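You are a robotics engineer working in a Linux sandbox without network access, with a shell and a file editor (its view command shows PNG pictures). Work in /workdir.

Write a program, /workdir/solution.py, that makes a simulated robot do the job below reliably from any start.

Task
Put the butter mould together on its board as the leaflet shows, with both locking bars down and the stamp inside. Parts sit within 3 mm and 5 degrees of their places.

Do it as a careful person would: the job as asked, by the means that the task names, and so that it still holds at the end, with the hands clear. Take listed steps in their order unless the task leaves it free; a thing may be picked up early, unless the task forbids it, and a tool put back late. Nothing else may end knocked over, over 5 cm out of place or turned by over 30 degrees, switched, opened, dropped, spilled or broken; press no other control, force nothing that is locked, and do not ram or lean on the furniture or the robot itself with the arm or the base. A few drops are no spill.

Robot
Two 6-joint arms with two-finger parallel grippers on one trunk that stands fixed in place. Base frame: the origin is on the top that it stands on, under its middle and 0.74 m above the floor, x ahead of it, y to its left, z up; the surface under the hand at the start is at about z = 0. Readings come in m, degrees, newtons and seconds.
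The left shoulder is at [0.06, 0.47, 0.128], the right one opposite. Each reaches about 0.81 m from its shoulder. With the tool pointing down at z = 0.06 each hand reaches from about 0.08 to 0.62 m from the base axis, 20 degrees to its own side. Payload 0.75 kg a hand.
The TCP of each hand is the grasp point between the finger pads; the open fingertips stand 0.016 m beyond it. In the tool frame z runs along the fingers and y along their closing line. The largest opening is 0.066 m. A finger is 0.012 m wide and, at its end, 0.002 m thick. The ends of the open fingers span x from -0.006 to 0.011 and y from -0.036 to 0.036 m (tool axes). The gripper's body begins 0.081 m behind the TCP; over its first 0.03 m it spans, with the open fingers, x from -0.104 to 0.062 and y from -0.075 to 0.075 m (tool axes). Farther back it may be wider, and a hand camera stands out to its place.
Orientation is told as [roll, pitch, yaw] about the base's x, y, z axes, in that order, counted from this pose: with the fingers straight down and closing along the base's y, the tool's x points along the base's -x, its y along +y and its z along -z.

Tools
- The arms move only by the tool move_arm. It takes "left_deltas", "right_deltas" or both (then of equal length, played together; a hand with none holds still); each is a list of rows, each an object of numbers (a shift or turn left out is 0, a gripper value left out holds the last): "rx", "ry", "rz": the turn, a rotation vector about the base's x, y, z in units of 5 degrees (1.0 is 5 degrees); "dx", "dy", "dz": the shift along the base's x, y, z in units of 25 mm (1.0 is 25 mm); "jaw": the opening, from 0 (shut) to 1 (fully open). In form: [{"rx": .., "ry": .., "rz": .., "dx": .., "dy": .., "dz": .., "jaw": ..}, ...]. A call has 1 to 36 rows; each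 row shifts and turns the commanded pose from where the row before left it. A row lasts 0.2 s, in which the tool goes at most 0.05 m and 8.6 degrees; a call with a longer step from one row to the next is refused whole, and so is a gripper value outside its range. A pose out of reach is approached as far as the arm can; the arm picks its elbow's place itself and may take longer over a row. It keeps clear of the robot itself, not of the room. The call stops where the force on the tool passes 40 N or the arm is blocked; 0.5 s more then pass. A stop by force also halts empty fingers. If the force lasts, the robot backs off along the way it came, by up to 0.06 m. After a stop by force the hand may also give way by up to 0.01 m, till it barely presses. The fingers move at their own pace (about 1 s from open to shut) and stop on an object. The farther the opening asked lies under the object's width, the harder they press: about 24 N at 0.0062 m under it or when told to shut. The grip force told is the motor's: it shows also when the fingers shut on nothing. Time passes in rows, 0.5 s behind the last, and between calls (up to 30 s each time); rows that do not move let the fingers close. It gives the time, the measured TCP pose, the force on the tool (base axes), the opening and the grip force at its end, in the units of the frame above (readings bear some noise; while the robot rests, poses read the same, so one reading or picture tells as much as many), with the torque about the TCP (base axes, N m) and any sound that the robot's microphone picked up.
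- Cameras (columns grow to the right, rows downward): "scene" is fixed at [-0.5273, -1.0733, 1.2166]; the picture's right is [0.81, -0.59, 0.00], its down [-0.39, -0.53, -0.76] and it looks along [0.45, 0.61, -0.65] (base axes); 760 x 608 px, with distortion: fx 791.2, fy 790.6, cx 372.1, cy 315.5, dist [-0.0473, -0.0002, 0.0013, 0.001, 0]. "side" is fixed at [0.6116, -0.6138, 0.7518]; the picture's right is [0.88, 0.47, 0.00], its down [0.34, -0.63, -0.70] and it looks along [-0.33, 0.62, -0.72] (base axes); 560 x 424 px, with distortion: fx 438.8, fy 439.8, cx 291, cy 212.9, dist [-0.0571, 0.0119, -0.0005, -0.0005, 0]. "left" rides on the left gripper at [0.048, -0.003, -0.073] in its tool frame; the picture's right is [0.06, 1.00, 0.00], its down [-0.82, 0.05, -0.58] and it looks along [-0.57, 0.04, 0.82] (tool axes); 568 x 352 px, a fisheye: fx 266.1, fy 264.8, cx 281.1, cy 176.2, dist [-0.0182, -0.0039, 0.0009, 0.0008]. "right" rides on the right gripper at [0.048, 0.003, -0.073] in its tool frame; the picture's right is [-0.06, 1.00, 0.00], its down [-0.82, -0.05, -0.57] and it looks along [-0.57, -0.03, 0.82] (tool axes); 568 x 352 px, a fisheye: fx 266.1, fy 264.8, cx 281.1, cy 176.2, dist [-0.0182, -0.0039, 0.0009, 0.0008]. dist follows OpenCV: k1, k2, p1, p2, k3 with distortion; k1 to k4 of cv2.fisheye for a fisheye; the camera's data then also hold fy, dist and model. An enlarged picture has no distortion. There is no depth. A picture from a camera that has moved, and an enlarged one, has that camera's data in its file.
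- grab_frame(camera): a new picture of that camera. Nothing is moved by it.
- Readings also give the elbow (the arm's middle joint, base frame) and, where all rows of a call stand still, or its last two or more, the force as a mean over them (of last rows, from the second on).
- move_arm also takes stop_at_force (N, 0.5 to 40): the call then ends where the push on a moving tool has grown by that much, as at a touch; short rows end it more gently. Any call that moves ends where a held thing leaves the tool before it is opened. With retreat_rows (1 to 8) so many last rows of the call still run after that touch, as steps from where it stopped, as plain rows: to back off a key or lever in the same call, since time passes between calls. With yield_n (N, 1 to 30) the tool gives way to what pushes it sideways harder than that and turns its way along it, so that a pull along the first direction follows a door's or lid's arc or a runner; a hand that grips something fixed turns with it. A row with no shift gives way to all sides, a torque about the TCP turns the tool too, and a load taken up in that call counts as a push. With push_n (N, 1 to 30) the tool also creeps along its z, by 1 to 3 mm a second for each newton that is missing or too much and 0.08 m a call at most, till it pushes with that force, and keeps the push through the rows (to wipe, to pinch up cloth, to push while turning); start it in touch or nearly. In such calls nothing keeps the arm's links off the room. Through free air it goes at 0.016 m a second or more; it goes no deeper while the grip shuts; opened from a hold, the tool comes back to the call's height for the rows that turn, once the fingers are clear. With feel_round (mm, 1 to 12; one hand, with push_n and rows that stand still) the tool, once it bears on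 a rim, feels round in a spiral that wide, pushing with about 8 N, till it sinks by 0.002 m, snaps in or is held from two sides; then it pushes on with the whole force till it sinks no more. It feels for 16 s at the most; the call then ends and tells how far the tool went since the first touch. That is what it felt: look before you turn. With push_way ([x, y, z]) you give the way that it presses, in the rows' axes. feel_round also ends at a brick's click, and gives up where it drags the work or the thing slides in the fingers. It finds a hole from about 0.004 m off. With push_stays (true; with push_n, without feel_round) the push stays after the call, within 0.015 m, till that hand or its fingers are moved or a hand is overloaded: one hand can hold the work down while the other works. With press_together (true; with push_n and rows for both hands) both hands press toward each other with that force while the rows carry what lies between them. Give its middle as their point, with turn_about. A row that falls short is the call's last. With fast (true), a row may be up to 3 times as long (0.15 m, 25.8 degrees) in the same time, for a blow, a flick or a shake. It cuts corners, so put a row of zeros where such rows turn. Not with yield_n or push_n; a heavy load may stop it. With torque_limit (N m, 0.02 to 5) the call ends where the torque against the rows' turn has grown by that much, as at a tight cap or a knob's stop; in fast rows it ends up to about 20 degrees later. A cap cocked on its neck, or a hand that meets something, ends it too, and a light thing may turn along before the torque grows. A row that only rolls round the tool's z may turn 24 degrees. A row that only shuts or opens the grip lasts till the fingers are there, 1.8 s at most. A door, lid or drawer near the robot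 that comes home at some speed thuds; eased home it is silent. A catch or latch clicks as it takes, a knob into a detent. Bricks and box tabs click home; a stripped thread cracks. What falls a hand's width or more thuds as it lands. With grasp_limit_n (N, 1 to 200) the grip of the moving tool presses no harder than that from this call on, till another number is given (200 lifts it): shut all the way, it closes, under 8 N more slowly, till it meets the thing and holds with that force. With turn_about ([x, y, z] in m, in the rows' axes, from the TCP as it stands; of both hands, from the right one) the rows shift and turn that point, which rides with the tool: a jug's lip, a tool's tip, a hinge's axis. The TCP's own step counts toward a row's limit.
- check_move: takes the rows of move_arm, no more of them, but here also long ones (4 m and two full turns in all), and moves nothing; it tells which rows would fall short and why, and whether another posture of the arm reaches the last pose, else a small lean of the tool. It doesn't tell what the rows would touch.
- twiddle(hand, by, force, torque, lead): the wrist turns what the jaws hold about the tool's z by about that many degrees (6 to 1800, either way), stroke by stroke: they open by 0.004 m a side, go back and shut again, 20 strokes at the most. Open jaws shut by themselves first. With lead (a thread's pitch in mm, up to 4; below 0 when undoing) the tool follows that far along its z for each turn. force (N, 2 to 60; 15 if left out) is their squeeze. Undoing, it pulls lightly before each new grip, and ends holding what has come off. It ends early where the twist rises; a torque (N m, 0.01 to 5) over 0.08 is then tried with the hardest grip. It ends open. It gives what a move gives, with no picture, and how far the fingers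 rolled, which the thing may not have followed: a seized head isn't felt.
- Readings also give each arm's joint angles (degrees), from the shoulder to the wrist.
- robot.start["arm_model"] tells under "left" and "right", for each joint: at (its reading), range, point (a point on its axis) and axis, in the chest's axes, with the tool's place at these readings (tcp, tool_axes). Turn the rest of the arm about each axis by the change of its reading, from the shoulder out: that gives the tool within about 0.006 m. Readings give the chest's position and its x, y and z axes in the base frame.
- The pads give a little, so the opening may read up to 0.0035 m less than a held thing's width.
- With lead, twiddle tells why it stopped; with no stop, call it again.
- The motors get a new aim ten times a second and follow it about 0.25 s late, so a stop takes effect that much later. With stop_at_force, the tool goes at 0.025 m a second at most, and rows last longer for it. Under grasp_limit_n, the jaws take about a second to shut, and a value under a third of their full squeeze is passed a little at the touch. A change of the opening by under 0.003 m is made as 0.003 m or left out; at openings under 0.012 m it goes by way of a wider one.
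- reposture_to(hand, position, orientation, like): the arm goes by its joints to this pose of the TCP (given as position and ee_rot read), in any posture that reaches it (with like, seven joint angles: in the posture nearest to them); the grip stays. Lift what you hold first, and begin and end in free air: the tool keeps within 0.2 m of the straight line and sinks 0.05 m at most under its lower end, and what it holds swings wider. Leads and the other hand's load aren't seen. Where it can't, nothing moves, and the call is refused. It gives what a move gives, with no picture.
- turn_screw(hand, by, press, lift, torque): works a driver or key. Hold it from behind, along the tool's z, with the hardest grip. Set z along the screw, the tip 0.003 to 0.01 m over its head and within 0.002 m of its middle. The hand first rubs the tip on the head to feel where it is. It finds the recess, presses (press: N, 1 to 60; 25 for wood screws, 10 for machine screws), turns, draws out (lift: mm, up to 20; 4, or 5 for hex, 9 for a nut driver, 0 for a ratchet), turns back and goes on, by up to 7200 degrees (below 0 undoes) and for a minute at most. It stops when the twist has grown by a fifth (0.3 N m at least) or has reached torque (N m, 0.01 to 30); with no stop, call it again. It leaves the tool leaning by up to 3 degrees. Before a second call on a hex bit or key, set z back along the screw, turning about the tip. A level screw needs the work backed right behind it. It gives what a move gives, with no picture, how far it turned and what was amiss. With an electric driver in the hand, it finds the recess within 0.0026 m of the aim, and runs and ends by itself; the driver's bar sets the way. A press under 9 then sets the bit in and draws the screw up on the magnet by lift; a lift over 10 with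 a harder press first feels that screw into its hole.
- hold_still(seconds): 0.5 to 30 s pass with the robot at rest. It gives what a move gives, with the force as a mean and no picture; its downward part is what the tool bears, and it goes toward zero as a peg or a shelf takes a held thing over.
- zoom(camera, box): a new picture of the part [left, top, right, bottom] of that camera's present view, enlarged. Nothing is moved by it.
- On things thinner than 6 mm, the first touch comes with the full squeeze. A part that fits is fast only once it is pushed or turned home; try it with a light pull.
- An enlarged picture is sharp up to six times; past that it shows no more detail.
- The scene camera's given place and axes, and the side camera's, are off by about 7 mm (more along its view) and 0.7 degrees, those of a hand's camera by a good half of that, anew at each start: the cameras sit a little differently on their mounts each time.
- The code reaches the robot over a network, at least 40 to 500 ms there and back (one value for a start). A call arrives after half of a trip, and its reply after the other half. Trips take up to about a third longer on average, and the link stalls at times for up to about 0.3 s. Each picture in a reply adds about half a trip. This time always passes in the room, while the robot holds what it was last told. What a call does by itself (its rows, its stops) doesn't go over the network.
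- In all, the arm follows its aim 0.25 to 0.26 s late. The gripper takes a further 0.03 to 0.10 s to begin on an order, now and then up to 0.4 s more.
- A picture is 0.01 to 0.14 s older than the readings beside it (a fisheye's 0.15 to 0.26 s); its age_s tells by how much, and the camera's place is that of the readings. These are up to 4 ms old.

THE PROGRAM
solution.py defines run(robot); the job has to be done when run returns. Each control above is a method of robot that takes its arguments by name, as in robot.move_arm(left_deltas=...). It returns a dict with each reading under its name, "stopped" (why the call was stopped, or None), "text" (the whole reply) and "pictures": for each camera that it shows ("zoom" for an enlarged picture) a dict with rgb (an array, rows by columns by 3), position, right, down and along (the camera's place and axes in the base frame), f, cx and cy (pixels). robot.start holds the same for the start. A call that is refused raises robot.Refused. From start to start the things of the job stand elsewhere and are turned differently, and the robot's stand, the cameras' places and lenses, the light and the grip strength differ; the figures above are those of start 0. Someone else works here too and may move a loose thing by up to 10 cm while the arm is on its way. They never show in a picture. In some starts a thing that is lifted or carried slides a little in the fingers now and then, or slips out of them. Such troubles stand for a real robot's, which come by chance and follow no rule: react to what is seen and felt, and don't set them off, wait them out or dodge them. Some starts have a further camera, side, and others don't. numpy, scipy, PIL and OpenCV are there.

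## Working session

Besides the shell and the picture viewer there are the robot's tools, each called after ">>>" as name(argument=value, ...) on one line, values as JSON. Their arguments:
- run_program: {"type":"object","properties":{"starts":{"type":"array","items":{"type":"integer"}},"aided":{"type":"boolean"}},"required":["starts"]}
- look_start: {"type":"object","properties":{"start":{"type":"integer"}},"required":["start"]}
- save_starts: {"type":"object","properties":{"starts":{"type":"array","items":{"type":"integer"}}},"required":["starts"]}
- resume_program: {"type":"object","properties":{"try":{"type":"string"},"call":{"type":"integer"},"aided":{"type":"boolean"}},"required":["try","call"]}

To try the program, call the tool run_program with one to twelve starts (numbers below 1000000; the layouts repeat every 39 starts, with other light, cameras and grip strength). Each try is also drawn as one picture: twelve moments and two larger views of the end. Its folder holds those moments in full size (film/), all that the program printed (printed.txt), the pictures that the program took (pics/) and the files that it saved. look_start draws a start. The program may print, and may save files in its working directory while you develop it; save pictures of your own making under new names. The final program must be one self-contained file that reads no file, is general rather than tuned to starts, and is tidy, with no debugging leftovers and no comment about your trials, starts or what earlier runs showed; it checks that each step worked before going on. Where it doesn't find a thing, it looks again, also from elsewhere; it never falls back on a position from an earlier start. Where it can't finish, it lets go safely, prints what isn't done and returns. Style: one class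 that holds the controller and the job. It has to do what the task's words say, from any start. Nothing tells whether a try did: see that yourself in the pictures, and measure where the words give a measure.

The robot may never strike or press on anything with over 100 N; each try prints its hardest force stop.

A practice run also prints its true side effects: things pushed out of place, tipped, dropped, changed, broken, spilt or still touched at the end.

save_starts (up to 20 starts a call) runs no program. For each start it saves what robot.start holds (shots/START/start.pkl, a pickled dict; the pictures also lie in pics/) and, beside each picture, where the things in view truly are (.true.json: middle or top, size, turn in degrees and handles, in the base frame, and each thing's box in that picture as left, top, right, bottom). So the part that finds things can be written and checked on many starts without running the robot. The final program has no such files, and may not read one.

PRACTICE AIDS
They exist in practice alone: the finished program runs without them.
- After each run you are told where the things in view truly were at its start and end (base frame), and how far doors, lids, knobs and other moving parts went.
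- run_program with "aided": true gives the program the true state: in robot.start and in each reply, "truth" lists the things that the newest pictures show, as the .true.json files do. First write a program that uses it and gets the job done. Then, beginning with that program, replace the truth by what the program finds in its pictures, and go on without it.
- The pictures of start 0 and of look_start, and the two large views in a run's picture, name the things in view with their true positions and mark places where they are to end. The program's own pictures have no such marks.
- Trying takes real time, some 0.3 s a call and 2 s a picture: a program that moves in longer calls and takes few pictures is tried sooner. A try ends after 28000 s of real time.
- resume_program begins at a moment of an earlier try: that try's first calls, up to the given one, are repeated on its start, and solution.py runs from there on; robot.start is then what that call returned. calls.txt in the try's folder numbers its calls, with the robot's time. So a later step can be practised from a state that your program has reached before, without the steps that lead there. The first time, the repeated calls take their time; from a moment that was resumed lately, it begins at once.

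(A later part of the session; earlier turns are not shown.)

```bash
cd /workdir && cat src/h_act.py src/dev.py build.py ed.py st.sh vs.py
```

```text
    # ---- Taking and setting ----

    def confirm(self, arm, part, zooms):
        """Looks at a part from the hand, and makes sure that it is where it was thought to be."""
        edges = self.look(arm, part.T[:3, 3], zooms)
        if self.support(edges, part) < 0.6:
            if part is not arm.held:
                self.forget(part)
            raise LookupError(f"the {part.kind} is not where it was")
        return edges

    def check_way_round(self, part, edges):
        """Makes sure that the part's grooves and notches are on the sides on which they were thought to be."""
        middle, others = pose((0, 0, self.models[part.kind].size[2] / 2)), without(self.parts, [part])
        fits = [(self.support(edges, part) + 0.03, part)]
        for axis in np.eye(3):
            turned = Record(kind=part.kind, T=part.T @ middle @ pose(turn=axis * np.pi) @ inv(middle))
            seen = [self.visible_edges(e.view, turned, others + [turned]) for e in edges if e.part is part]
            if turned.T[2, 2] > -0.7:
                fits.append((self.support([self.match_edges(e, 2.5) for e in seen if len(e.point)], turned), turned))
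        best = max(fits, key=lambda fit: fit[0])[1]
        if best is not part:
            part.T = best.T
            raise LookupError(f"the {part.kind} is the other way round")

    def pick(self, arm, part, hold):
        self.travel(arm, withdrawn(part.T, hold.T, hold.depth + 25 * MM), hold.width + 30 * MM)
        self.confirm(arm, part, (WIDE,))
        self.settle(arm, withdrawn(part.T, hold.T, hold.depth), spread((3, 3, 5), 1.5), hold.width + 15 * MM)
        edges = self.confirm(arm, part, (NEAR,))
        if part.kind in ("side", "bar"):
            self.check_way_round(part, edges)
        if not hold.seats:
            self.settle(arm, withdrawn(part.T, hold.T, hold.depth - 6 * MM), spread((1, 1, 3), 1))
            self.confirm(arm, part, (NEAR, WIDE))
        arrived = self.settle(arm, part.T @ hold.T, spread((1.2, 1.2, 2), 1))
        if arrived:
            self.set_fingers(arm, 0)
        if not arrived or abs(arm.opening - hold.width + 1 * MM) > 3 * MM:
            arm.mishaps.append(arm.tool)
            raise LookupError(f"the fingers missed the {part.kind}")
        arm.held, arm.hold, arm.grip, arm.taken_from = part, hold, inv(arm.tool) @ part.T, part.T
        self.follow(arm, [raised(arm.tool, 0.04)])
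        self.confirm(arm, part, (NEAR, WIDE))

    def unload(self, arm):
        """Takes back the push with which the hand bears on something."""
        self.send(arm, [np.r_[0, 0, np.clip(arm.force[2] / STIFFNESS, 0, 12 * MM), 0, 0, 0]])

    def release(self, arm, seat):
        """Takes the load off the part, opens the fingers a little and draws them off it."""
        self.unload(arm)
        part, arm.held = arm.held, None
        part.seat, part.T = seat, self.squared(part.kind, part.T) if seat is None else part.T
        self.set_fingers(arm, arm.hold.width + (10 if part.kind == "bar" and seat is not None else 18) * MM)
        self.follow(arm, [withdrawn(part.T, inv(part.T) @ arm.tool, distance) for distance in (0.015, 0.05)])

    def true_seat(self, part, seat):
        """The seat's pose, moved with the grooves and notches of the sides as these really stand."""
        sides = [side for side in self.parts if side.kind == "side" and side.seat is not None]
        if part.kind == "side":
            return self.board.T @ seat
        nominal = np.array([[seat[0, 3], side.seat[1, 3], 70 * MM] for side in sides])
        actual = np.array([carry(inv(self.board.T) @ side.T @ inv(side.seat), point) for side, point in zip(sides, nominal)])
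        shift, line = (actual - nominal).mean(0), actual[1] - actual[0]
        return self.board.T @ pose(seat[:3, 3] + shift * [1, 1, 0], (0, 0, -line[0] / line[1])) @ pose(-seat[:3, 3]) @ seat

    def steer(self, arm, goal, sink, gain, turns=(1, 1, 1)):
        """One step that sinks the held part and corrects its place and its turn toward the goal."""
        T = arm.held.T
        miss = twist(T, goal)
        turn = gap(T, goal)[3:]
        turn = T[:3, :3] @ (np.sign(turn) * np.clip(0.8 * (np.abs(turn) - 0.25 * DEG), 0, 2.5 * DEG) * turns)
        shift = np.r_[np.clip(gain * miss[:2], -4 * MM, 4 * MM), -sink]
        self.nudge(arm, np.r_[shift + np.cross(turn, arm.tool[:3, 3] - T[:3, 3]), turn])

    def work_in(self, arm, seat, lead):
        """Lowers the held part along its entry, feeling sideways where it rests on a rim. Gives whether it got home."""
        part, stuck, baseline = arm.held, 0, []
        for height, shift, tilt in ENTRIES[part.kind]:
            level = 0
            for _ in range(24):
                frame = self.true_seat(part, seat) @ lead
                goal = frame @ pose((shift * MM, 0, height * MM), (0, tilt * DEG, 0)) @ inv(lead)
                miss = carry(inv(frame), part.T[:3, 3]) - [shift * MM, 0, height * MM]
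                load = arm.force[2] - np.median(baseline or [arm.force[2]])
                self.trace(part, frame, lead, height, load, stuck)
                if load < 3:
                    stuck, level = 0, level + (miss[2] < 0.9 * MM)
                    if height and miss[2] < 0.9 * MM and (abs(miss[0]) < 0.8 * MM or level > 3):
                        break
                    sink = np.clip(miss[2] - 4 * MM, 2 * MM, 6 * MM) if height == 0 or miss[2] > 2 * MM else max(miss[2], 0)
                    self.steer(arm, goal, sink, 0.6)
                    if len(baseline) < 3:
                        baseline.append(arm.force[2])
                elif height == 0 and miss[2] < 1.5 * MM:
                    return True
                elif stuck < len(SEARCH):
                    if stuck % 4 == 0:
                        self.look(arm, goal[:3, 3], (NEAR,))
                    goal = frame @ pose((0, SEARCH[stuck] * MM, 0)) @ inv(frame) @ goal
                    self.steer(arm, goal, np.clip((4.5 - load) / STIFFNESS, 0, 1 * MM), 1.0, (1, 0, 1))
                    stuck += 1
                else:
                    return False
            else:
                return False
        return False

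    def trace(self, *a):
        pass

    def insert(self, arm, seat):
        """Sets the held part into its place and lets go of it. Gives whether that worked."""
        part = arm.held
        height, shift, tilt = ENTRIES[part.kind][0]
        lead = upright(0, 0, 0, 90 * DEG if part.kind == "stamp" else 0)
        if (inv(arm.grip) @ arm.mount)[:3, 3] @ lead[:3, 0] < 0:
            lead = lead @ upright(0, 0, 0, np.pi)

        def above(extra):
            start = lead @ pose((shift * MM, 0, height * MM + extra), (0, tilt * DEG, 0)) @ inv(lead)
            return self.true_seat(part, seat) @ start @ inv(arm.grip)

        self.travel(arm, above(0.03))
        self.confirm(arm, self.board, (NEAR, WIDE))
        for _ in range(5):
            self.settle(arm, above(0.011), spread((2, 2, 4), 1))
            self.look(arm, (self.board.T @ seat)[:3, 3], (NEAR, WIDE), fixed=True)
            if self.work_in(arm, seat, lead):
                self.steer(arm, part.T, 2.5 * MM, 0)
                self.look(arm, part.T[:3, 3], (NEAR, WIDE))
                body = self.models[part.kind].body
                if (carry(inv(self.board.T @ seat) @ part.T, body) - body)[:, 2].max() < 3 * MM:
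                    self.release(arm, seat)
                    return True
            self.unload(arm)
            self.follow(arm, [raised(arm.tool, above(0.011)[2, 3] - arm.tool[2, 3])], pace=8 * MM)
        return False

    def set_down(self, arm, goal):
        """Sets the held part on the table, square to it."""
        self.travel(arm, raised(goal, 0.035) @ inv(arm.grip))
        for height in (0.018, 0.01):
            self.look(arm, arm.held.T[:3, 3], (NEAR, WIDE), fixed=True)
            self.settle(arm, raised(goal, height) @ inv(arm.grip), spread((5, 5, 4), 0.8))
        baseline = arm.force[2]
        for _ in range(14):
            self.steer(arm, goal, 2.5 * MM, 0)
            if arm.force[2] - baseline > (3.5 if arm.held.T[2, 3] - goal[2, 3] < 3 * MM else 8):
                break
        self.release(arm, None)

    def move_part(self, kind):
        part, arm, hold, goal, seat = self.plan(kind)
        for other in without(self.arms, [arm]):
            self.park(other)
        if arm.held is None:
            self.pick(arm, part, hold)
        if seat is None:
            self.set_down(arm, goal)
        elif not self.insert(arm, seat):
            arm.mishaps.append(goal @ hold.T)
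            self.set_down(arm, self.squared(kind, arm.taken_from))
            raise LookupError(f"the {kind} did not go into its place")
        self.confirm(arm, part, (NEAR, WIDE))

    # ---- The job ----

    def draw_back(self):
        """Lifts the hands straight up and clear of the parts; an empty hand first lets go of what it may touch."""
        for arm in self.arms:
            if arm.tool[2, 3] < 0.15:
                if arm.held is None and arm.opening < 35 * MM:
                    self.set_fingers(arm, max(arm.opening + 10 * MM, 26 * MM))
                self.follow(arm, [raised(arm.tool, 0.17 - arm.tool[2, 3])], pace=10 * MM)

    def left_to_do(self):
        return [kind for kind in PLACES for part in self.parts + self.lost
                if part.kind == kind and (part.seat is None or part in self.lost)]

    def assemble(self):
        for _ in range(SETBACKS):
            try:
                self.draw_back()
                self.survey()
                while self.left_to_do():
                    self.move_part(self.left_to_do()[0])
                return
            except LookupError as setback:
                print(f"Looking again: {setback}.")
        raise RuntimeError("too many setbacks")

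    def put_away(self, arm):
        """Puts back what the hand still holds and takes the arm out of the way."""
        for _ in range(3):
            try:
                self.draw_back()
                if arm.held:
                    self.set_down(arm, self.squared(arm.held.kind, arm.taken_from))
                return self.park(arm)
            except (LookupError, self.robot.Refused) as trouble:
                print(f"While clearing away: {trouble}.")

    def job(self):
        try:
            for arm in self.arms:
                self.find_mount(arm)
            self.assemble()
            print("The mould is put together.")
        except (RuntimeError, self.robot.Refused) as trouble:
            print(f"Giving up: {trouble}. Not in place: {', '.join(self.left_to_do())}.")
        for arm in self.arms:
            self.put_away(arm)

import time, pickle, os, traceback, sys, builtins
KIND={'mould board':'board','grooved mould side':'side','mould end':'end','notched locking bar':'bar','butter stamp':'stamp'}
def fmt(g): return '[%6.2f %6.2f %6.2f |%6.2f %6.2f %6.2f]'%(*(g[:3]/MM),*(g[3:]/DEG))
def true_things(start):
    import json,glob
    th={}
    for f in glob.glob(f'/workdir/shots/{start%39}/pics/*.true.json'):
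        for t in json.load(open(f))['things']: th[(t['name'],tuple(t['centre']))]=t
    return list(th.values())
def true_parts(things):
    return [Record(kind=KIND[t['name']],seat=None,T=upright(*t['centre'][:2],0,(t['yaw']+(90 if KIND[t['name']] in('end','bar') else 0))*DEG)) for t in things if t['name'] in KIND]
def true_leaflet(things):
    for t in things:
        if 'leaflet' in t['name']: return upright(*t['centre'][:2],0,(t['yaw']+90)*DEG)@pose((-.0965,0,0))
def overlay(view,edges):
    im=(255*np.clip(view.rgb[:,:,::-1]/255,0,1)**.7).astype('u1'); s=1.5
    im=cv2.resize(im,None,fx=s,fy=s,interpolation=cv2.INTER_CUBIC)
    for e in edges:
        if e.view is view:
            for uv,o,f,fr in zip(e.uv,e.miss,e.found,e.free):
                c=(0,0,255) if not f else (0,255,255) if abs(o)>1 else (255,255,0) if fr else (0,255,0)
                cv2.circle(im,tuple(np.round(((uv+.5)*s-.5)*8).astype(int)),7,c,-1,cv2.LINE_AA,3)
    return im
class Spy:
    def __init__(s,robot): s.r=robot; s.start=robot.start; s.n=0; s.Refused=robot.Refused; s.last=robot.start; s.wall=0
    def __getattr__(s,k):
        def f(**a):
            s.n+=1; t=time.time(); r=getattr(s.r,k)(**a); s.wall+=time.time()-t
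            if 't' in r and 'left_position' in r: s.last=r
            m=re.search(r'[^\n]*\(row \d+:[^\n]*',r.get('text',''))
            if m and 'stretched' not in m[0]: open('out.txt','a').write('%4d      SHORT %s %d rows: %s\n'%(s.n,k,len(list(a.values())[0]),re.sub(r'(, \d+){3,}',' ..',m[0])[:200]))
            return r
        return f
class Dev(MouldBuilder):
    def __init__(self,robot):
        self.t0=time.time(); self.nlook=0; os.makedirs('o',exist_ok=True)
        super().__init__(Spy(robot))
    def P(self,*a):
        open('out.txt','a').write('%4d %4.0f '%(self.robot.n,time.time()-self.t0)+' '.join(('%.3f'%x if isinstance(x,float) else str(x)) for x in a)+'\n')
    def cheat(self):
        th=true_things(int(os.getcwd().split('start')[-1].split('_')[0]))
        self.parts=true_parts(th); self.board=[p for p in self.parts if p.kind=='board'][0]; self.leaflet=true_leaflet(th); self.lost=[]
    def look(self,arm,centre,*a,**k):
        before=arm.tool; grip=arm.grip; state=pickle.dumps((self.parts,self.board,self.arms,self.fixed)) if KEEP else None
        edges=super().look(arm,centre,*a,**k)
        views=list({id(e.view):e.view for e in edges}.values()); parts=list({id(e.part):e.part for e in edges}.values())
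        self.P('  look',arm.name[0],len(views),'d',fmt(twist(before,arm.tool)),'grip '+fmt(gap(grip,arm.grip)) if arm.held else '',' '.join('%s%s%.2f'%(p.kind[:2],'*' if p is arm.held else '',self.support(edges,p)) for p in parts))
        if views:
            ims=[overlay(v,edges) for v in views]; h=max(i.shape[0] for i in ims)
            cv2.imwrite('o/%04d.jpg'%self.robot.n,np.hstack([np.pad(i,((0,h-i.shape[0]),(0,0),(0,0))) for i in ims]),[1,88])
        if KEEP: open('o/%04d.pkl'%self.robot.n,'wb').write(state)
        return edges
    def send(self,arm,moves,opening=None):
        before=arm.read
        try: super().send(arm,moves,opening)
        except LookupError as e: self.P('  STOPPED',e,self.robot.last['stopped']); raise
        with open('sends.txt','a') as f:
            print(self.robot.n,arm.name[0],len(moves),*np.round(self.joint_moves(arm,twist(before,arm.read))/DEG,2),*np.round(arm.read[:3,3]*1000,1),*arm.force,arm.opening,file=f)
    def trace(self,part,frame,lead,height,load,stuck):
        self.P('   step',part.kind,'to',height,fmt(gap(frame,part.T@lead)),'load %.1f'%load,'stuck %d'%stuck if stuck else '')
    def plan(self,kind):
        pickle.dump({k:v for k,v in vars(self).items() if k not in ('robot','t0','models')},open('o/state_%d.pkl'%self.robot.n,'wb'))
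        r=super().plan(kind); part,arm,hold,goal,seat=r; grip=hold.T
        self.P('PLAN',kind,arm.name,'lean %.0f>%.0f'%(tilt_of(part.T@grip)/DEG,tilt_of(goal@grip)/DEG),'up',np.round(part.T[2,:3],2),np.round(grip[:3,3]*1000),'from',np.round(part.T[:2,3],3),'to',np.round(goal[:3,3],3),'RELAY' if seat is None else '')
        return r
    def work_in(self,arm,seat,lead):
        n=self.robot.n; r=super().work_in(arm,seat,lead); self.P('WORK',arm.held.kind,r,'calls',self.robot.n-n); return r
    def release(self,arm,seat):
        p=arm.held
        if seat is not None: self.P('RELEASE',fmt(gap(self.board.T@seat,p.T)),arm.force,'board',np.round(self.board.T[:2,3]*1000,1))
        else: self.P('SETDOWN',np.round(p.T[2,:3],3),'low %.1f'%(carry(p.T,self.models[p.kind].body)[:,2].min()/MM),arm.force)
        super().release(arm,seat)
    def scan(self):
        views=super().scan()
        self.P('SCAN',''.join(v.eye.name[0] if v.eye.name!='side' else 'x' for v in views),'lost',[p.kind for p in self.lost],' '.join('%s(%.0f,%.0f,%.0f%s)'%(p.kind[:2],*p.T[:2,3]/MM,yaw_of(p.T)/DEG,'' if p.T[2,2]>.999 else ' up%s'%np.round(p.T[2,:3],2)) for p in self.parts if p.seat is None))
        edges=[self.match_edges(e,2.5) for e in self.edges_of(views,self.parts)]
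        ims=[cv2.resize(overlay(v,edges),(700,620),interpolation=cv2.INTER_AREA) for v in views]
        while len(ims)%3: ims.append(ims[0]*0)
        cv2.imwrite('o/%04d.jpg'%self.robot.n,np.vstack([np.hstack(ims[k:k+3]) for k in range(0,len(ims),3)]),[1,88])
        return views
    def forget(self,part):
        self.P('FORGET',part.kind,np.round(part.T[:3,3],3)); super().forget(part)
#EXP
KEEP=False
RESUME=None
SETBACKS=8
VERBOSE=False
def run(robot):
    if RESUME:
        d=Dev.__new__(Dev); vars(d).update(pickle.load(open('/workdir/runs/%s/o/state_%d.pkl'%RESUME,'rb'))); os.makedirs('o',exist_ok=True)
        d.robot=Spy(robot); d.robot.n=RESUME[1]; d.t0=time.time(); d.models={k:d.build_model(k) for k in SHAPES}; d.find_mount=lambda arm:None
        first=[1]; survey=d.survey; back=d.draw_back
        d.draw_back=lambda:None if first else back()
        d.survey=lambda:first.pop() if first else survey()
    else: d=Dev(robot)
    def say(*a,**k):
        if 'file' not in k: d.P('SAY',*a)
        builtins.print(*a,**k)
    globals()['print']=say
    try:
        if CHEAT: d.cheat()
        d.job()
    except Exception:
        d.P(traceback.format_exc()); print(traceback.format_exc()[-600:])
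    d.P('END sim',d.robot.last['t'],'robot wall',d.robot.wall)
import sys,glob,os
os.chdir('/workdir/src')
core=''.join(open(f).read() for f in sorted(glob.glob('[a-h]_*.py')))
a=sys.argv[1:]
if a and a[0]=='final':
    out=core+'\ndef run(robot):\n    MouldBuilder(robot).job()\n'
else:
    exp=[x for x in a if x.endswith('.py')]
    out=core+open('dev.py').read().replace('#EXP',open(exp[0]).read() if exp else '')+'CHEAT=%s\n'%('cheat' in a)+''.join(x+'\n' for x in a if '=' in x)
compile(out,'solution.py','exec')
open('/workdir/'+('lib.py' if 'lib' in a else 'solution.py'),'w').write(out)
def sub(f,a,b):
    s=open('/workdir/src/'+f).read(); assert a in s,(f,a); open('/workdir/src/'+f,'w').write(s.replace(a,b))
def cut(f,start,end,new):
    s=open('/workdir/src/'+f).read(); i=s.index(start); j=len(s) if end is None else s.index(end,i); open('/workdir/src/'+f,'w').write(s[:i]+new+s[j:])
#!/bin/bash
# summary of the runs with a prefix
for d in runs/$1*; do echo "== $d $(grep -c 'WORK.*True' $d/out.txt) ok, $(grep -c 'WORK.*False' $d/out.txt) retries, $(grep -c RELAY $d/out.txt) relays; $(tail -1 $d/out.txt)"; grep "SAY\|STOPPED\|Error\|FORGET\|WORK.*False" $d/out.txt | grep -v "put together"| cut -c1-170 | head -${2:-8}; done
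import sys,cv2,numpy as np,glob
d=sorted(glob.glob('runs/%s*'%sys.argv[1]))[0]
ims=[]
for n in sys.argv[2:]:
    i=cv2.imread(d+'/o/%04d.jpg'%int(n));cv2.putText(i,n,(5,25),0,0.9,(0,255,255),2);ims.append(i)
W=max(i.shape[1] for i in ims);rows=[];cur=[]
W=max(W,1700)
for i in ims:
    if sum(c.shape[1] for c in cur)+i.shape[1]>W+10: rows.append(cur);cur=[]
    cur.append(i)
rows.append(cur)
o=[]
for r in rows:
    h=max(i.shape[0] for i in r);x=np.hstack([np.pad(i,((0,h-i.shape[0]),(0,0),(0,0))) for i in r]);o.append(np.pad(x,((0,0),(0,W+10-x.shape[1]),(0,0))))
o=np.vstack(o);s=min(1,2000/o.shape[1],1600/o.shape[0])
cv2.imwrite('m.png',cv2.resize(o,None,fx=s,fy=s,interpolation=cv2.INTER_AREA))
```

```bash
cd /workdir && python3 build.py "SETBACKS=14" && cp -r src src_022 && grep -n "PLAN\|WORK\|RELEASE\|SAY" runs/021_start46/out.txt | cut -c1-190 | head -70
```

```text
2:  13  102 PLAN side left lean 0>0 up [-0. -0.  1.] [ 0.  0. 41.] from [0.281 0.196] to [0.126 0.075 0.014] 
28:  50  164 WORK side True calls 15
30:  53  168 RELEASE [  0.07  -0.31   0.27 | -0.88  -0.12   0.19] [-0.5  4.2 12.2] board [163.4  76.7]
32:  58  175 PLAN side left lean 8>8 up [ 0. -0.  1.] [ 0.  0. 41.] from [-0.126  0.072] to [0.201 0.077 0.014] 
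59:  96  241 WORK side True calls 16
61:  99  245 RELEASE [ -0.63  -0.35  -0.21 |  0.23   0.20   0.00] [ 0.5  3.  10.7] board [163.5  76.6]
63: 104  253 PLAN end right lean 0>0 up [ 0. -0.  1.] [ 0.  0. 38.] from [-0.042 -0.273] to [0.164 0.021 0.022] 
109: 161  352 WORK end True calls 34
111: 164  356 RELEASE [ -1.01  -0.48  -0.80 | -0.05  -0.15  -0.65] [ 0.3 -0.2 10.8] board [163.5  76.3]
113: 169  364 PLAN end right lean 8>8 up [-0. -0.  1.] [ 0.  0. 38.] from [ 0.047 -0.123] to [-0.16  -0.004  0.   ] RELAY
121: 207  428 PLAN end left lean 0>0 up [-0. -0.  1.] [ 0.  0. 38.] from [-0.159 -0.002] to [0.162 0.132 0.022] 
172: 275  552 WORK end True calls 39
174: 278  556 RELEASE [ -2.85  -0.29  -0.44 | -0.71  -0.05   0.83] [ 1.5  0.9 11.4] board [165.1  77.9]
176: 283  567 PLAN bar right lean 0>0 up [ 0. -0.  1.] [ 0.  0. 25.] from [ 0.195 -0.152] to [ 0.167 -0.004  0.056] 
237: 355  727 WORK bar False calls 50
262: 380  772 WORK bar True calls 16
264: 383  777 RELEASE [ -0.85   0.37   0.27 |  0.26  -0.24   0.79] [-0.5 -2.3 11.1] board [162.8  77.4]
266: 388  786 PLAN bar right lean 0>0 up [ 0. -0.  1.] [ 0.  0. 25.] from [ 0.226 -0.384] to [-0.172  0.     0.   ] RELAY
270: 393  796 SAY Looking again: the bar is not where it was.
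272: 407  826 PLAN bar right lean 34>56 up [ 0. -1. -0.] [-9. -7. 14.] from [ 0.321 -0.367] to [ 0.18  -0.188  0.064] RELAY
281: 444  892 PLAN bar right lean 50>40 up [-1.  0. -0.] [ 0.  0. 25.] from [ 0.179 -0.188] to [-0.208  0.072  0.   ] RELAY
282: 447  904 SAY Looking again: the right arm finds no way.
284: 458  936 PLAN bar right lean 50>40 up [-1. -0. -0.] [ 0.  0. 25.] from [ 0.179 -0.187] to [-0.196  0.112  0.   ] RELAY
285: 461  949 SAY Looking again: the right arm finds no way.
287: 471  991 PLAN bar right lean 50>40 up [-1. -0. -0.] [ 0.  0. 25.] from [ 0.178 -0.187] to [-0.212 -0.04   0.   ] RELAY
288: 474 1015 SAY Looking again: the right arm finds no way.
290: 484 1040 PLAN bar right lean 50>40 up [-1. -0. -0.] [ 0.  0. 25.] from [ 0.178 -0.187] to [-0.196  0.12   0.   ] RELAY
291: 487 1054 SAY Looking again: the right arm finds no way.
293: 497 1089 PLAN bar right lean 50>40 up [-1. -0. -0.] [ 0.  0. 25.] from [ 0.178 -0.187] to [-0.224  0.012  0.   ] RELAY
294: 500 1109 SAY Looking again: the right arm finds no way.
296: 510 1133 PLAN bar right lean 50>40 up [-1. -0. -0.] [ 0.  0. 25.] from [ 0.178 -0.187] to [-0.196  0.088  0.   ] RELAY
297: 513 1161 SAY Looking again: the right arm finds no way.
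299: 523 1185 PLAN bar right lean 50>40 up [-1. -0. -0.] [ 0.  0. 25.] from [ 0.178 -0.187] to [-0.232  0.044  0.   ] RELAY
300: 526 1203 SAY Looking again: the right arm finds no way.
302: 536 1249 PLAN bar right lean 50>40 up [-1. -0. -0.] [ 0.  0. 25.] from [ 0.178 -0.187] to [-0.2   0.14  0.  ] RELAY
303: 539 1285 SAY Looking again: the right arm finds no way.
305: 549 1333 PLAN bar right lean 50>40 up [-1. -0. -0.] [ 0.  0. 25.] from [ 0.178 -0.187] to [-0.204  0.072  0.   ] RELAY
306: 552 1364 SAY Looking again: the right arm finds no way.
308: 562 1387 PLAN bar right lean 50>40 up [-1. -0. -0.] [ 0.  0. 25.] from [ 0.178 -0.187] to [-0.228  0.076  0.   ] RELAY
309: 565 1406 SAY Looking again: the right arm finds no way.
311: 575 1456 PLAN bar right lean 50>40 up [-1. -0. -0.] [ 0.  0. 25.] from [ 0.178 -0.187] to [-0.228  0.004  0.   ] RELAY
312: 578 1486 SAY Looking again: the right arm finds no way.
314: 588 1518 PLAN bar right lean 50>40 up [-1. -0. -0.] [ 0.  0. 25.] from [ 0.178 -0.187] to [-0.228  0.096  0.   ] RELAY
315: 591 1549 SAY Looking again: the right arm finds no way.
317: 601 1583 PLAN bar right lean 50>40 up [-1. -0. -0.] [ 0.  0. 25.] from [ 0.178 -0.187] to [-0.172  0.128  0.   ] RELAY
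318: 604 1615 SAY Looking again: the right arm finds no way.
319: 604 1615 SAY Giving up: too many setbacks. Not in place: bar, stamp.
```

```bash
cd /workdir && sed -n 63,265p runs/021_start46/out.txt | cut -c1-200
```

```text
 104  253 PLAN end right lean 0>0 up [ 0. -0.  1.] [ 0.  0. 38.] from [-0.042 -0.273] to [0.164 0.021 0.022] 
 109  266   look r 1 d [  2.51   0.33  -1.06 | -0.11   1.06  -0.26]  en1.00 en1.00
 111  268   look r 1 d [  0.07   0.09   0.07 |  0.00   0.01  -0.01]  en1.00
 116  275   look r 2 d [ -0.04   0.16   0.11 |  0.05  -0.05   0.03] grip [  0.34  -1.70   0.17 | -0.37   0.18  -0.07] en*0.98 en1.00
 121  293   look r 2 d [ -1.94  -1.84   1.09 | -0.70  -0.29  -0.37] grip [ -0.09   0.02  -1.06 |  0.01   0.06   0.25] bo1.00 ba0.98 si0.96 si0.96 en1.00 en*0.76 st0.92
 127  302   look r 4 d [ -0.16   0.28  -0.29 | -0.00  -0.16  -0.03] grip [  0.12  -0.23   1.25 | -0.19   0.02  -0.10] bo1.00 ba0.99 si0.97 si0.98 en1.00 en*0.93 st1.00
 127  302    step end to 58.500 [ -2.28  -0.98  68.77 | -0.29   7.05  -0.43] load 0.0 
 128  304    step end to 58.500 [ -1.99  -0.43  64.07 | -0.28   7.05  -0.54] load 0.0 
 129  305    step end to 58.500 [ -1.48  -0.15  61.37 | -0.32   7.04  -0.04] load -0.1 
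 130  306    step end to 58.500 [ -0.90   1.61  57.29 | -0.13   6.93   0.04] load -0.2 
 130  306    step end to 53.500 [ -0.90   1.61  57.29 | -0.13   6.93   0.04] load -0.2 
 131  307    step end to 53.500 [ -0.90   1.88  57.30 | -0.03   6.93   0.04] load -1.4 
 132  308    step end to 53.500 [ -1.31   0.25  57.35 | -0.53   6.94   0.06] load 0.2 
 133  309    step end to 53.500 [ -1.21   0.78  57.37 | -0.33   6.94   0.05] load -1.4 
 134  310    step end to 53.500 [ -1.21   0.15  55.28 | -0.23   6.93   0.15] load -0.6 
 135  311    step end to 53.500 [ -1.43  -1.51  55.54 | -0.63   6.94   0.17] load 4.8 
 136  312   look r 1 d [  0.04   0.06  -0.16 | -0.08   0.00   0.01] grip [ -0.06   0.18  -0.28 |  0.21   0.04   0.01] bo1.00 ba0.97 si0.97 si0.99 en*0.98
 137  314    step end to 53.500 [ -1.71   0.08  54.83 | -0.04   7.08   0.15] load -0.3 stuck 1
 138  316    step end to 53.500 [ -2.29  -1.31  54.80 | -0.33   7.19   0.07] load 2.1 
 139  317    step end to 53.500 [ -1.99  -0.60  53.81 | -0.33   7.18   0.17] load 2.8 
 139  317    step end to 50 [ -1.99  -0.60  53.81 | -0.33   7.18   0.17] load 2.8 
 140  318    step end to 50 [ -0.91  -0.43  51.81 | -0.42   7.20  -0.03] load 0.1 
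 141  320    step end to 50 [ -0.11   1.36  49.85 | -0.01   7.20  -0.15] load 0.4 
 142  321    step end to 50 [  0.56   1.54  48.86 |  0.10   7.10  -0.26] load -1.1 
 142  321    step end to 45 [  0.56   1.54  48.86 |  0.10   7.10  -0.26] load -1.1 
 143  322    step end to 45 [  1.25   1.03  46.57 |  0.20   7.10  -0.26] load -0.3 
 144  324    step end to 45 [  1.44   0.37  44.39 |  0.40   7.10  -0.27] load 0.4 
 144  324    step end to 36 [  1.44   0.37  44.39 |  0.40   7.10  -0.27] load 0.4 
 145  325    step end to 36 [  3.80  -0.50  43.02 | -0.09   4.76   0.22] load 0.6 
 146  327    step end to 36 [  1.74  -0.44  37.19 |  0.14   2.10   0.19] load -0.6 
 147  328    step end to 36 [  1.65  -0.49  37.00 |  0.10   0.57   0.18] load -1.2 
 148  330    step end to 36 [  1.50  -0.57  36.90 | -0.00   0.37   0.28] load -0.3 
 149  332    step end to 36 [  1.45  -0.47  36.50 | -0.01   0.17   0.17] load 0.1 
 150  333    step end to 36 [  0.16  -0.26  36.20 | -0.01   0.17   0.07] load 0.8 
 150  333    step end to 0 [  0.16  -0.26  36.20 | -0.01   0.17   0.07] load 0.8 
 151  335    step end to 0 [ -0.22  -0.42  31.68 | -0.31   0.17   0.17] load 1.4 
 152  337    step end to 0 [ -0.42  -0.47  25.89 | -0.31   0.17   0.16] load 0.7 
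 153  338    step end to 0 [ -0.31  -0.21  19.19 | -0.31   0.17   0.06] load 1.9 
 154  340    step end to 0 [  0.34  -0.00  13.69 | -0.51  -0.02   0.05] load 2.8 
 155  342    step end to 0 [  1.21  -0.25   9.81 | -0.31  -0.13   0.25] load 5.2 
 156  343   look r 1 d [ -0.30   0.21   0.77 |  0.19  -0.00   0.01] grip [ -0.28   0.02  -0.26 |  0.00   0.22   0.10] bo0.97 ba0.93 si0.50 si0.24 en*1.00
 157  345    step end to 0 [ -0.40   0.77   5.37 |  0.18   0.18   0.07] load -1.1 stuck 1
 158  346    step end to 0 [ -1.57  -0.15   4.45 | -0.02   0.28   0.06] load 0.9 
 159  349    step end to 0 [ -1.67  -0.20   2.54 | -0.11   0.29  -0.04] load 0.4 
 160  350    step end to 0 [ -1.46   0.18   0.55 | -0.01   0.28  -0.04] load 1.0 
 161  352    step end to 0 [ -1.20   0.08   0.36 | -0.01   0.19  -0.24] load 8.2 
 161  352 WORK end True calls 34
 164  356   look r 2 d [  0.06   0.24  -0.64 | -0.11   0.02   0.00] grip [  0.45  -0.02  -0.50 |  0.03  -0.42   0.00] bo0.99 ba0.98 si0.31 si1.00 en*0.99 en1.00
 164  356 RELEASE [ -1.01  -0.48  -0.80 | -0.05  -0.15  -0.65] [ 0.3 -0.2 10.8] board [163.5  76.3]
 169  364   look r 2 d [ -0.24  -0.55   0.43 | -0.03   0.06   0.02]  bo1.00 ba0.99 en1.00 si0.20 si0.99 en1.00
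 169  364 PLAN end right lean 8>8 up [-0. -0.  1.] [ 0.  0. 38.] from [ 0.047 -0.123] to [-0.16  -0.004  0.   ] RELAY
 173  377   look r 1 d [  2.85   0.70  -0.21 |  0.47   0.54  -0.04]  bo1.00 ba0.99 en0.08 si0.98 en1.00
 175  380   look r 1 d [  0.19   0.29  -0.68 | -0.03  -0.00   0.04]  bo1.00 ba1.00 si0.25 en1.00
 183  389   look r 2 d [ -0.13  -0.16   1.54 | -0.12   0.00  -0.01] grip [  0.42  -1.16   0.02 | -0.63   0.46   0.08] bo1.00 ba1.00 si0.83 en*0.96
 189  405   look r 4 d [  0.26   0.85  -1.26 |  0.35  -0.66  -0.07] grip [ -0.09   0.05  -0.05 |  0.01   0.09   0.02] en*0.97
 195  413   look r 4 d [ -0.21  -0.22   0.00 | -0.01  -0.01  -0.00] grip [  0.06  -0.01   0.07 | -0.04   0.15   0.01] en*0.98
 202  422 SETDOWN [-0.004  0.002  1.   ] low -0.4 [-0.3 -2.1  5.3]
 207  428   look r 2 d [ -0.10  -0.30   0.34 | -0.03  -0.02   0.02]  en1.00
 207  428 PLAN end left lean 0>0 up [-0. -0.  1.] [ 0.  0. 38.] from [-0.159 -0.002] to [0.162 0.132 0.022] 
 214  449   look l 1 d [  5.43  -8.72   0.72 | -1.06   0.12   0.37]  en1.00
 216  452   look l 1 d [  0.08  -0.27   0.46 | -0.04  -0.01  -0.01]  en1.00
 224  462   look l 2 d [  0.00   0.00   0.00 |  0.00   0.00   0.00] grip [ -0.47  -0.62  -1.56 |  0.26   0.11   0.06] en*0.78
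 229  480   look l 2 d [ -6.86   3.45  -1.70 |  2.14   0.59   0.05] grip [  0.09   0.07   0.51 | -0.03   0.09   0.09] bo0.96 en0.91 si0.26 si0.95 st0.86 en*0.89 ba0.98
 236  490   look l 4 d [ -1.50   0.12  -0.39 |  0.18  -0.62  -0.11] grip [  0.12   0.21   0.16 |  0.15  -0.17  -0.08] bo0.97 en0.89 si0.22 si0.98 en*0.95 st0.94
 236  490    step end to 58.500 [  0.48   0.08  71.58 |  0.62   7.77  -0.69] load 0.0 
 237  492    step end to 58.500 [ -0.02  -0.87  64.02 | -0.05   7.40  -0.06] load 0.0 
 238  493    step end to 58.500 [ -1.49  -0.18  62.13 |  0.02   7.43  -0.42] load 0.2 
 239  494    step end to 58.500 [ -1.78   0.06  60.27 |  0.21   7.34  -0.31] load 0.0 
 240  495    step end to 58.500 [ -2.15  -0.01  58.70 |  0.21   7.25  -0.29] load 0.2 
 240  495    step end to 53.500 [ -2.15  -0.01  58.70 |  0.21   7.25  -0.29] load 0.2 
 241  496    step end to 53.500 [ -2.06   0.03  57.40 |  0.17   7.25   0.02] load 0.8 
 242  497    step end to 53.500 [ -2.10  -0.69  55.00 |  0.03   7.25   0.26] load 0.5 
 243  499    step end to 53.500 [ -1.88  -1.30  52.53 |  0.03   7.17   0.30] load 0.5 
 243  499    step end to 50 [ -1.88  -1.30  52.53 |  0.03   7.17   0.30] load 0.5 
 244  500    step end to 50 [  0.00   0.27  50.23 | -0.00   7.17   0.32] load 0.6 
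 245  502    step end to 50 [  0.82   0.17  50.22 | -0.11   7.17   0.33] load -0.6 
 245  502    step end to 45 [  0.82   0.17  50.22 | -0.11   7.17   0.33] load -0.6 
 246  503    step end to 45 [  0.95   0.15  47.65 |  0.07   7.18   0.45] load 0.1 
 247  505    step end to 45 [  1.26  -0.32  46.22 | -0.11   7.29   0.19] load 0.3 
 248  506    step end to 45 [  1.34  -0.04  45.23 | -0.11   7.30   0.20] load 0.6 
 248  506    step end to 36 [  1.34  -0.04  45.23 | -0.11   7.30   0.20] load 0.6 
 249  508    step end to 36 [  1.44  -0.40  40.34 | -0.12   4.68  -0.28] load -0.8 
 250  509    step end to 36 [  1.29   0.44  37.23 | -0.11   2.43  -0.39] load -0.9 
 251  510    step end to 36 [  0.43  -0.50  36.50 | -0.03   0.47  -0.03] load -0.7 
 251  510    step end to 0 [  0.43  -0.50  36.50 | -0.03   0.47  -0.03] load -0.7 
 252  512    step end to 0 [ -0.26   0.45  31.96 | -0.01   0.31  -0.18] load 0.7 
 253  513    step end to 0 [ -0.72   0.39  25.97 | -0.23   0.24   0.00] load 0.3 
 254  515    step end to 0 [ -0.32   0.20  20.52 |  0.14   0.27   0.28] load 2.2 
 255  517    step end to 0 [  0.88   0.30  14.46 |  0.23   0.22   0.26] load 3.5 
 256  518   look l 1 d [ -0.24  -0.40   0.37 | -0.26   0.07  -0.02] grip [ -1.60  -0.14   0.46 | -0.22   0.85   0.11] bo0.95 en0.75 si0.31 si0.97 en*0.86
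 257  520    step end to 0 [ -1.04   0.95  14.95 |  0.30   1.01  -0.69] load 2.5 stuck 1
 258  522    step end to 0 [  0.15   0.46   9.64 |  0.29   0.65  -0.52] load 5.7 
 259  523   look l 1 d [  0.02  -0.16   0.09 | -0.06  -0.01  -0.00] grip [  1.06  -0.01  -0.67 | -0.05  -0.36  -0.15] bo0.95 en0.62 si0.12 si0.11 en*0.98
 260  525    step end to 0 [  1.41   1.11   8.90 |  0.29   0.11  -0.20] load 6.6 stuck 1
 261  526    step end to 0 [  1.45   1.11   8.83 |  0.39   0.01  -0.10] load 1.6 stuck 2
 262  529    step end to 0 [  1.80   1.36   6.38 |  0.61  -0.06  -0.36] load 14.4 
 263  530   look l 1 d [ -0.02  -0.04   0.06 | -0.12  -0.01   0.00] grip [  0.04   0.01   0.17 | -0.02   0.03  -0.07] bo0.92 en0.60 si0.21 si0.10 en*0.93
 264  532    step end to 0 [  1.74   1.13   6.37 |  0.63  -0.31   0.05] load 11.3 stuck 1
 265  534    step end to 0 [  1.75   1.06   5.96 |  0.53  -0.31  -0.05] load 8.7 stuck 2
 266  535    step end to 0 [  1.68   1.01   5.83 |  0.14  -0.41  -0.16] load 8.1 stuck 3
 267  537    step end to 0 [  1.69   1.00   5.83 | -0.05  -0.51  -0.17] load 11.0 stuck 4
 268  539   look l 1 d [  0.00   0.00   0.00 |  0.00   0.00   0.00] grip [ -0.05  -0.01  -0.07 |  0.02   0.03  -0.00] bo0.45 en0.62 si0.21 si0.07 en*0.98
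 269  541    step end to 0 [  1.65   1.34   5.67 | -0.04  -0.48  -0.10] load 8.8 stuck 5
 270  543    step end to 0 [ -2.87   0.06   5.66 |  0.23  -0.34  -0.49] load 4.6 stuck 6
 271  545    step end to 0 [ -3.70  -0.53   5.68 |  0.69  -0.15   0.23] load 3.4 stuck 7
 272  546    step end to 0 [ -3.89  -0.61   5.76 |  0.44   0.22   0.63] load 8.4 stuck 8
 273  548   look l 1 d [ -0.44  -0.38   0.12 | -0.01   0.10  -0.01] grip [  0.52  -0.11  -0.00 |  0.13   0.08  -0.62] bo0.75 en0.47 si0.00 si0.11 en*0.96
 274  550    step end to 0 [ -3.25  -0.61   0.59 | -0.58   0.50   0.18] load -1.1 stuck 9
 275  552    step end to 0 [ -3.21  -0.75   0.37 | -0.60   0.59   0.38] load 8.3 
 275  552 WORK end True calls 39
 278  556   look l 2 d [  0.07   0.05  -0.98 |  0.23   0.03   0.01] grip [ -0.09   0.09   0.25 | -0.07  -0.63   0.13] bo0.75 en0.67 si0.23 si0.08 en*1.00 st0.17
 278  556 RELEASE [ -2.85  -0.29  -0.44 | -0.71  -0.05   0.83] [ 1.5  0.9 11.4] board [165.1  77.9]
 283  566   look l 2 d [ -0.26  -0.72   0.91 | -0.06   0.05  -0.34]  bo0.90 en0.79 si0.12 si0.16 st1.00 en1.00
 283  567 PLAN bar right lean 0>0 up [ 0. -0.  1.] [ 0.  0. 25.] from [ 0.195 -0.152] to [ 0.167 -0.004  0.056] 
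 288  579   look r 1 d [ -1.86  -0.88  -0.52 |  0.20   0.39   0.82]  bo0.94 ba1.00 en1.00 si0.44 si0.32
 290  582   look r 1 d [  0.56  -0.31  -0.02 | -0.08   0.08  -0.28]  bo0.96 ba1.00 si0.43 si0.42
 295  594   look r 2 d [  1.60   0.10  -0.21 | -0.12  -0.23  -0.41] grip [ -0.17   0.54   0.19 |  0.20   0.08   0.11] bo0.81 si0.19 si0.65 ba*0.97 en0.87
 299  606   look r 2 d [ -6.28  -2.26  -1.93 |  0.39   0.03   0.12] grip [ -0.14  -0.05  -0.23 |  0.04   0.25   0.02] bo0.92 en0.58 si0.21 si0.22 en1.00 ba*0.71 st0.00
 305  619   look r 4 d [  0.23   1.35   2.41 | -0.33  -0.00  -0.18] grip [  0.23   0.27   0.65 |  0.36  -0.26   0.04] bo0.76 en0.86 si0.22 si0.20 en0.93 ba*0.74
 305  619    step bar to 17 [  3.28  -0.24  30.23 |  0.67   6.31   1.25] load 0.0 
 306  621    step bar to 17 [  2.38  -3.23  29.44 | -0.38   6.24   0.40] load 0.0 
 307  623    step bar to 17 [  2.46  -0.03  20.28 | -0.08   6.14   0.37] load -0.1 
 308  624    step bar to 17 [  1.14   0.56  17.28 | -0.18   6.24   0.38] load -0.3 
 308  624    step bar to 15 [  1.14   0.56  17.28 | -0.18   6.24   0.38] load -0.3 
 309  626    step bar to 15 [  1.14   0.67  17.28 | -0.17   6.24   0.28] load -0.3 
 310  628    step bar to 15 [  0.34   0.62  15.99 | -0.07   6.24   0.27] load 1.8 
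 311  629    step bar to 15 [  0.24   0.53  15.99 | -0.07   6.24   0.27] load 1.0 
 312  631    step bar to 15 [ -0.01   0.05  15.77 | -0.27   6.34   0.28] load 4.0 
 313  633   look r 1 d [  0.11  -0.22   0.19 | -0.05  -0.08  -0.02] grip [ -0.27  -0.23  -0.51 | -0.38   0.54   0.18] bo1.00 en0.97 si0.10 si0.07 ba*0.88
 314  635    step bar to 15 [ -0.69  -0.13  15.53 |  0.01   5.90   0.16] load 3.5 stuck 1
 315  638    step bar to 15 [ -0.80  -0.25  14.32 | -0.08   5.91  -0.04] load 4.2 stuck 2
 316  639    step bar to 15 [ -0.64   0.64  14.24 |  0.12   5.80  -0.15] load 0.0 stuck 3
 317  641    step bar to 15 [ -0.64   0.74  14.34 |  0.12   5.80  -0.15] load -0.7 
 318  643    step bar to 15 [ -0.34   0.64  14.34 |  0.12   5.81  -0.15] load -0.8 
 319  644    step bar to 15 [  0.24  -0.01  14.33 |  0.02   5.81  -0.14] load -0.3 
 319  644    step bar to 12 [  0.24  -0.01  14.33 |  0.02   5.81  -0.14] load -0.3 
 320  646    step bar to 12 [  0.19  -0.25  13.93 | -0.07   5.91  -0.14] load 4.5 
 321  648   look r 1 d [  0.02   0.01  -0.19 |  0.00  -0.02   0.00] grip [ -0.52   0.03   0.05 | -0.00   1.75   0.20] bo1.00 en0.93 si0.15 si0.26 ba*0.89
 322  650    step bar to 12 [  0.48  -0.26  13.62 | -0.08   4.18   0.26] load 5.5 stuck 1
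 323  652    step bar to 12 [  0.53  -0.16  13.62 | -0.08   4.08   0.26] load 6.3 stuck 2
 324  654    step bar to 12 [  0.43  -0.16  13.62 | -0.08   4.08   0.26] load 3.8 stuck 3
 325  656    step bar to 12 [ -0.51   0.03  13.42 | -0.09   3.97   0.46] load 1.6 stuck 4
 326  658    step bar to 12 [ -3.66   0.29  13.23 | -0.32   5.41  -0.11] load 3.4 
 327  660   look r 1 d [  0.16   0.06   0.28 |  0.06  -0.14  -0.00] grip [ -0.21   0.01  -0.08 | -0.01   0.33  -0.15] bo0.99 en1.00 si0.52 si0.12 ba*0.84
 328  663    step bar to 12 [ -0.11   0.29  11.53 | -0.37   5.44  -0.20] load 3.4 stuck 1
 329  665    step bar to 12 [ -0.01   0.51  11.34 | -0.30   5.42   0.29] load 2.3 stuck 2
 330  667    step bar to 12 [ -0.11   0.52  11.24 | -0.30   5.42   0.19] load 3.2 
 331  669   look r 1 d [  0.03   0.05   0.00 | -0.03  -0.04   0.01] grip [ -1.09  -0.01  -0.81 |  0.03   3.36   0.04] bo1.00 en1.00 si0.15 si0.36 ba*0.87
 332  673    step bar to 12 [ -0.23  -0.09  10.24 | -0.26   2.40  -0.18] load 2.8 stuck 1
 332  673    step bar to 9.500 [ -0.23  -0.09  10.24 | -0.26   2.40  -0.18] load 2.8 
 333  676    step bar to 9.500 [ -3.51  -0.44   9.88 | -0.30   3.84  -0.66] load 3.7 
 334  678   look r 1 d [  0.11  -0.10   0.06 | -0.03  -0.07  -0.01] grip [ -0.75   0.03   0.04 |  0.01   2.79   0.16] bo1.00 en1.00 si0.53 si0.15 ba*0.86
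 335  681    step bar to 9.500 [ -0.01  -0.26   9.94 | -0.37   1.73  -0.28] load 5.4 stuck 1
 336  683    step bar to 9.500 [  0.44  -0.16  10.04 | -0.37   1.83  -0.28] load 4.1 stuck 2
 337  685    step bar to 9.500 [  1.54   0.41   9.86 | -0.17   1.83  -0.31] load 0.3 stuck 3
 337  685    step bar to 7.500 [  1.54   0.41   9.86 | -0.17   1.83  -0.31] load 0.3 
 338  687    step bar to 7.500 [  1.32  -0.04   9.96 | -0.10   3.87  -0.39] load 6.7 
 339  691   look r 1 d [  0.03  -0.02  -0.04 | -0.01  -0.01  -0.00] grip [  9.16   0.01  -0.19 | -0.04   1.59   0.04] bo0.90 en0.93 si0.41 si0.24 ba*0.72
 340  695    step bar to 7.500 [ -5.86  -0.67  10.19 | -0.15   2.50  -0.32] load 1.1 stuck 1
 341  698    step bar to 7.500 [ -4.58  -0.76  10.38 | -0.48   4.35  -0.12] load 6.8 
 342  700   look r 1 d [  0.04  -0.22  -1.06 | -0.22   0.13  -0.02] grip [-10.62   0.02   0.48 |  0.08   4.64  -0.13] bo0.91 en1.00 si0.95 si0.30 ba*0.91
 343  704    step bar to 7.500 [  6.72  -0.93   9.01 | -0.33  -0.03  -0.74] load 6.6 stuck 1
 344  706    step bar to 7.500 [  6.71  -1.08   8.96 | -0.63  -0.24  -0.27] load 7.9 stuck 2
 345  708    step bar to 7.500 [  4.08  -0.80   9.28 | -0.06  -0.49   0.18] load 9.7 stuck 3
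 346  709    step bar to 7.500 [ -2.84  -0.58   9.23 | -0.45  -0.49  -0.02] load 5.8 stuck 4
 347  711   look r 1 d [  0.14   0.01   0.02 | -0.11   0.04  -0.01] grip [  0.34  -0.00   0.15 |  0.01  -0.29  -0.46] bo0.93 en0.96 si0.14 si0.45 ba*0.85
 348  714    step bar to 7.500 [ -6.00  -0.69   9.20 | -0.54  -0.14  -1.08] load 4.2 stuck 5
 349  716    step bar to 7.500 [ -3.97   0.56   9.24 | -0.24   0.05  -0.75] load 4.5 stuck 6
 350  717    step bar to 7.500 [ -0.27   0.40   9.57 | -0.04   0.16  -0.59] load 3.0 stuck 7
 351  720    step bar to 7.500 [  0.11   0.29   9.33 | -0.53   0.17  -0.37] load 4.8 stuck 8
 352  721   look r 1 d [ -0.23  -0.09   0.19 | -0.11   0.03   0.03] grip [  0.02  -0.04  -0.15 |  0.03   0.03  -0.26] bo0.93 en0.88 si0.41 si0.33 ba*0.86
 353  723    step bar to 7.500 [  3.35   0.39   9.58 | -0.45   0.20  -0.31] load 4.7 stuck 9
 354  725    step bar to 7.500 [  3.65   0.30   9.58 | -0.35   0.19   0.07] load 6.6 stuck 10
 355  727    step bar to 7.500 [  2.30  -0.62   9.31 |  0.22   0.06   0.32] load 7.8 stuck 11
 355  727 WORK bar False calls 50
 364  746   look r 4 d [  0.69   1.32   0.23 |  0.06   0.08  -0.17] grip [ -0.52  -0.05  -0.89 |  0.19  -0.58  -0.14] bo0.78 en0.96 si0.60 si0.77 en0.89 ba*0.66
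 364  746    step bar to 17 [  0.21  -2.37  29.91 | -0.71   6.68  -0.12] load 0.0 
 365  748    step bar to 17 [  1.81  -1.39  23.95 | -0.33   6.29  -0.24] load 0.0 
 366  749    step bar to 17 [  2.10   0.51  19.77 | -0.16   6.18  -0.01] load 0.2 
 367  751    step bar to 17 [  1.19   0.00  19.66 | -0.25   6.18  -0.08] load -0.6 
 368  752    step bar to 17 [  1.36  -0.41  16.86 | -0.34   6.19  -0.15] load -0.6 
 368  752    step bar to 15 [  1.36  -0.41  16.86 | -0.34   6.19  -0.15] load -0.6 
 369  753    step bar to 15 [  1.37   0.14  14.98 | -0.25   6.19  -0.08] load 0.1 
 369  753    step bar to 12 [  1.37   0.14  14.98 | -0.25   6.19  -0.08] load 0.1 
 370  754    step bar to 12 [ -0.35   0.46  11.30 |  0.04   6.08  -0.17] load -0.1 
 370  754    step bar to 9.500 [ -0.35   0.46  11.30 |  0.04   6.08  -0.17] load -0.1 
 371  756    step bar to 9.500 [  0.05   0.56   9.45 |  0.03   5.47  -0.18] load 0.7 
 371  756    step bar to 7.500 [  0.05   0.56   9.45 |  0.03   5.47  -0.18] load 0.7 
 372  758    step bar to 7.500 [ -0.08  -0.27   8.34 | -0.07   5.48  -0.15] load -0.4 
 373  759    step bar to 7.500 [  0.15  -0.47   7.24 | -0.07   5.38  -0.15] load 0.7 
 373  759    step bar to 4.500 [  0.15  -0.47   7.24 | -0.07   5.38  -0.15] load 0.7 
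 374  761    step bar to 4.500 [  1.14   0.30   4.48 |  0.10   4.25  -0.12] load -0.1 
 375  763    step bar to 4.500 [  0.90   0.29   4.09 |  0.29   4.14  -0.07] load -0.5 
 376  765    step bar to 4.500 [ -0.21  -0.36   3.96 |  0.10   4.15  -0.12] load -0.1 
 376  765    step bar to 0 [ -0.21  -0.36   3.96 |  0.10   4.15  -0.12] load -0.1 
 377  767    step bar to 0 [  0.03   0.44   1.64 |  0.07   2.00  -0.14] load -0.2 
 378  769    step bar to 0 [  0.04   0.60   0.66 | -0.05   0.26  -0.22] load -1.4 
 379  770    step bar to 0 [  0.09   0.60  -0.34 | -0.06   0.16  -0.13] load 1.1 
 380  772    step bar to 0 [ -0.32   0.28  -0.85 | -0.15   0.16  -0.20] load 4.3 
 380  772 WORK bar True calls 16
 383  777   look r 2 d [ -0.24   0.02   0.15 |  0.19   0.01   0.01] grip [ -0.82   0.05   1.07 | -0.18  -0.07   0.41] bo1.00 en0.84 si0.94 si0.98 ba*0.96 en1.00
 383  777 RELEASE [ -0.85   0.37   0.27 |  0.26  -0.24   0.79] [-0.5 -2.3 11.1] board [162.8  77.4]
 388  786   look r 2 d [ -0.13  -0.17   0.93 |  0.25   0.17  -0.03]  bo0.99 ba0.97 en0.91 si0.92 si0.98 en0.87
```

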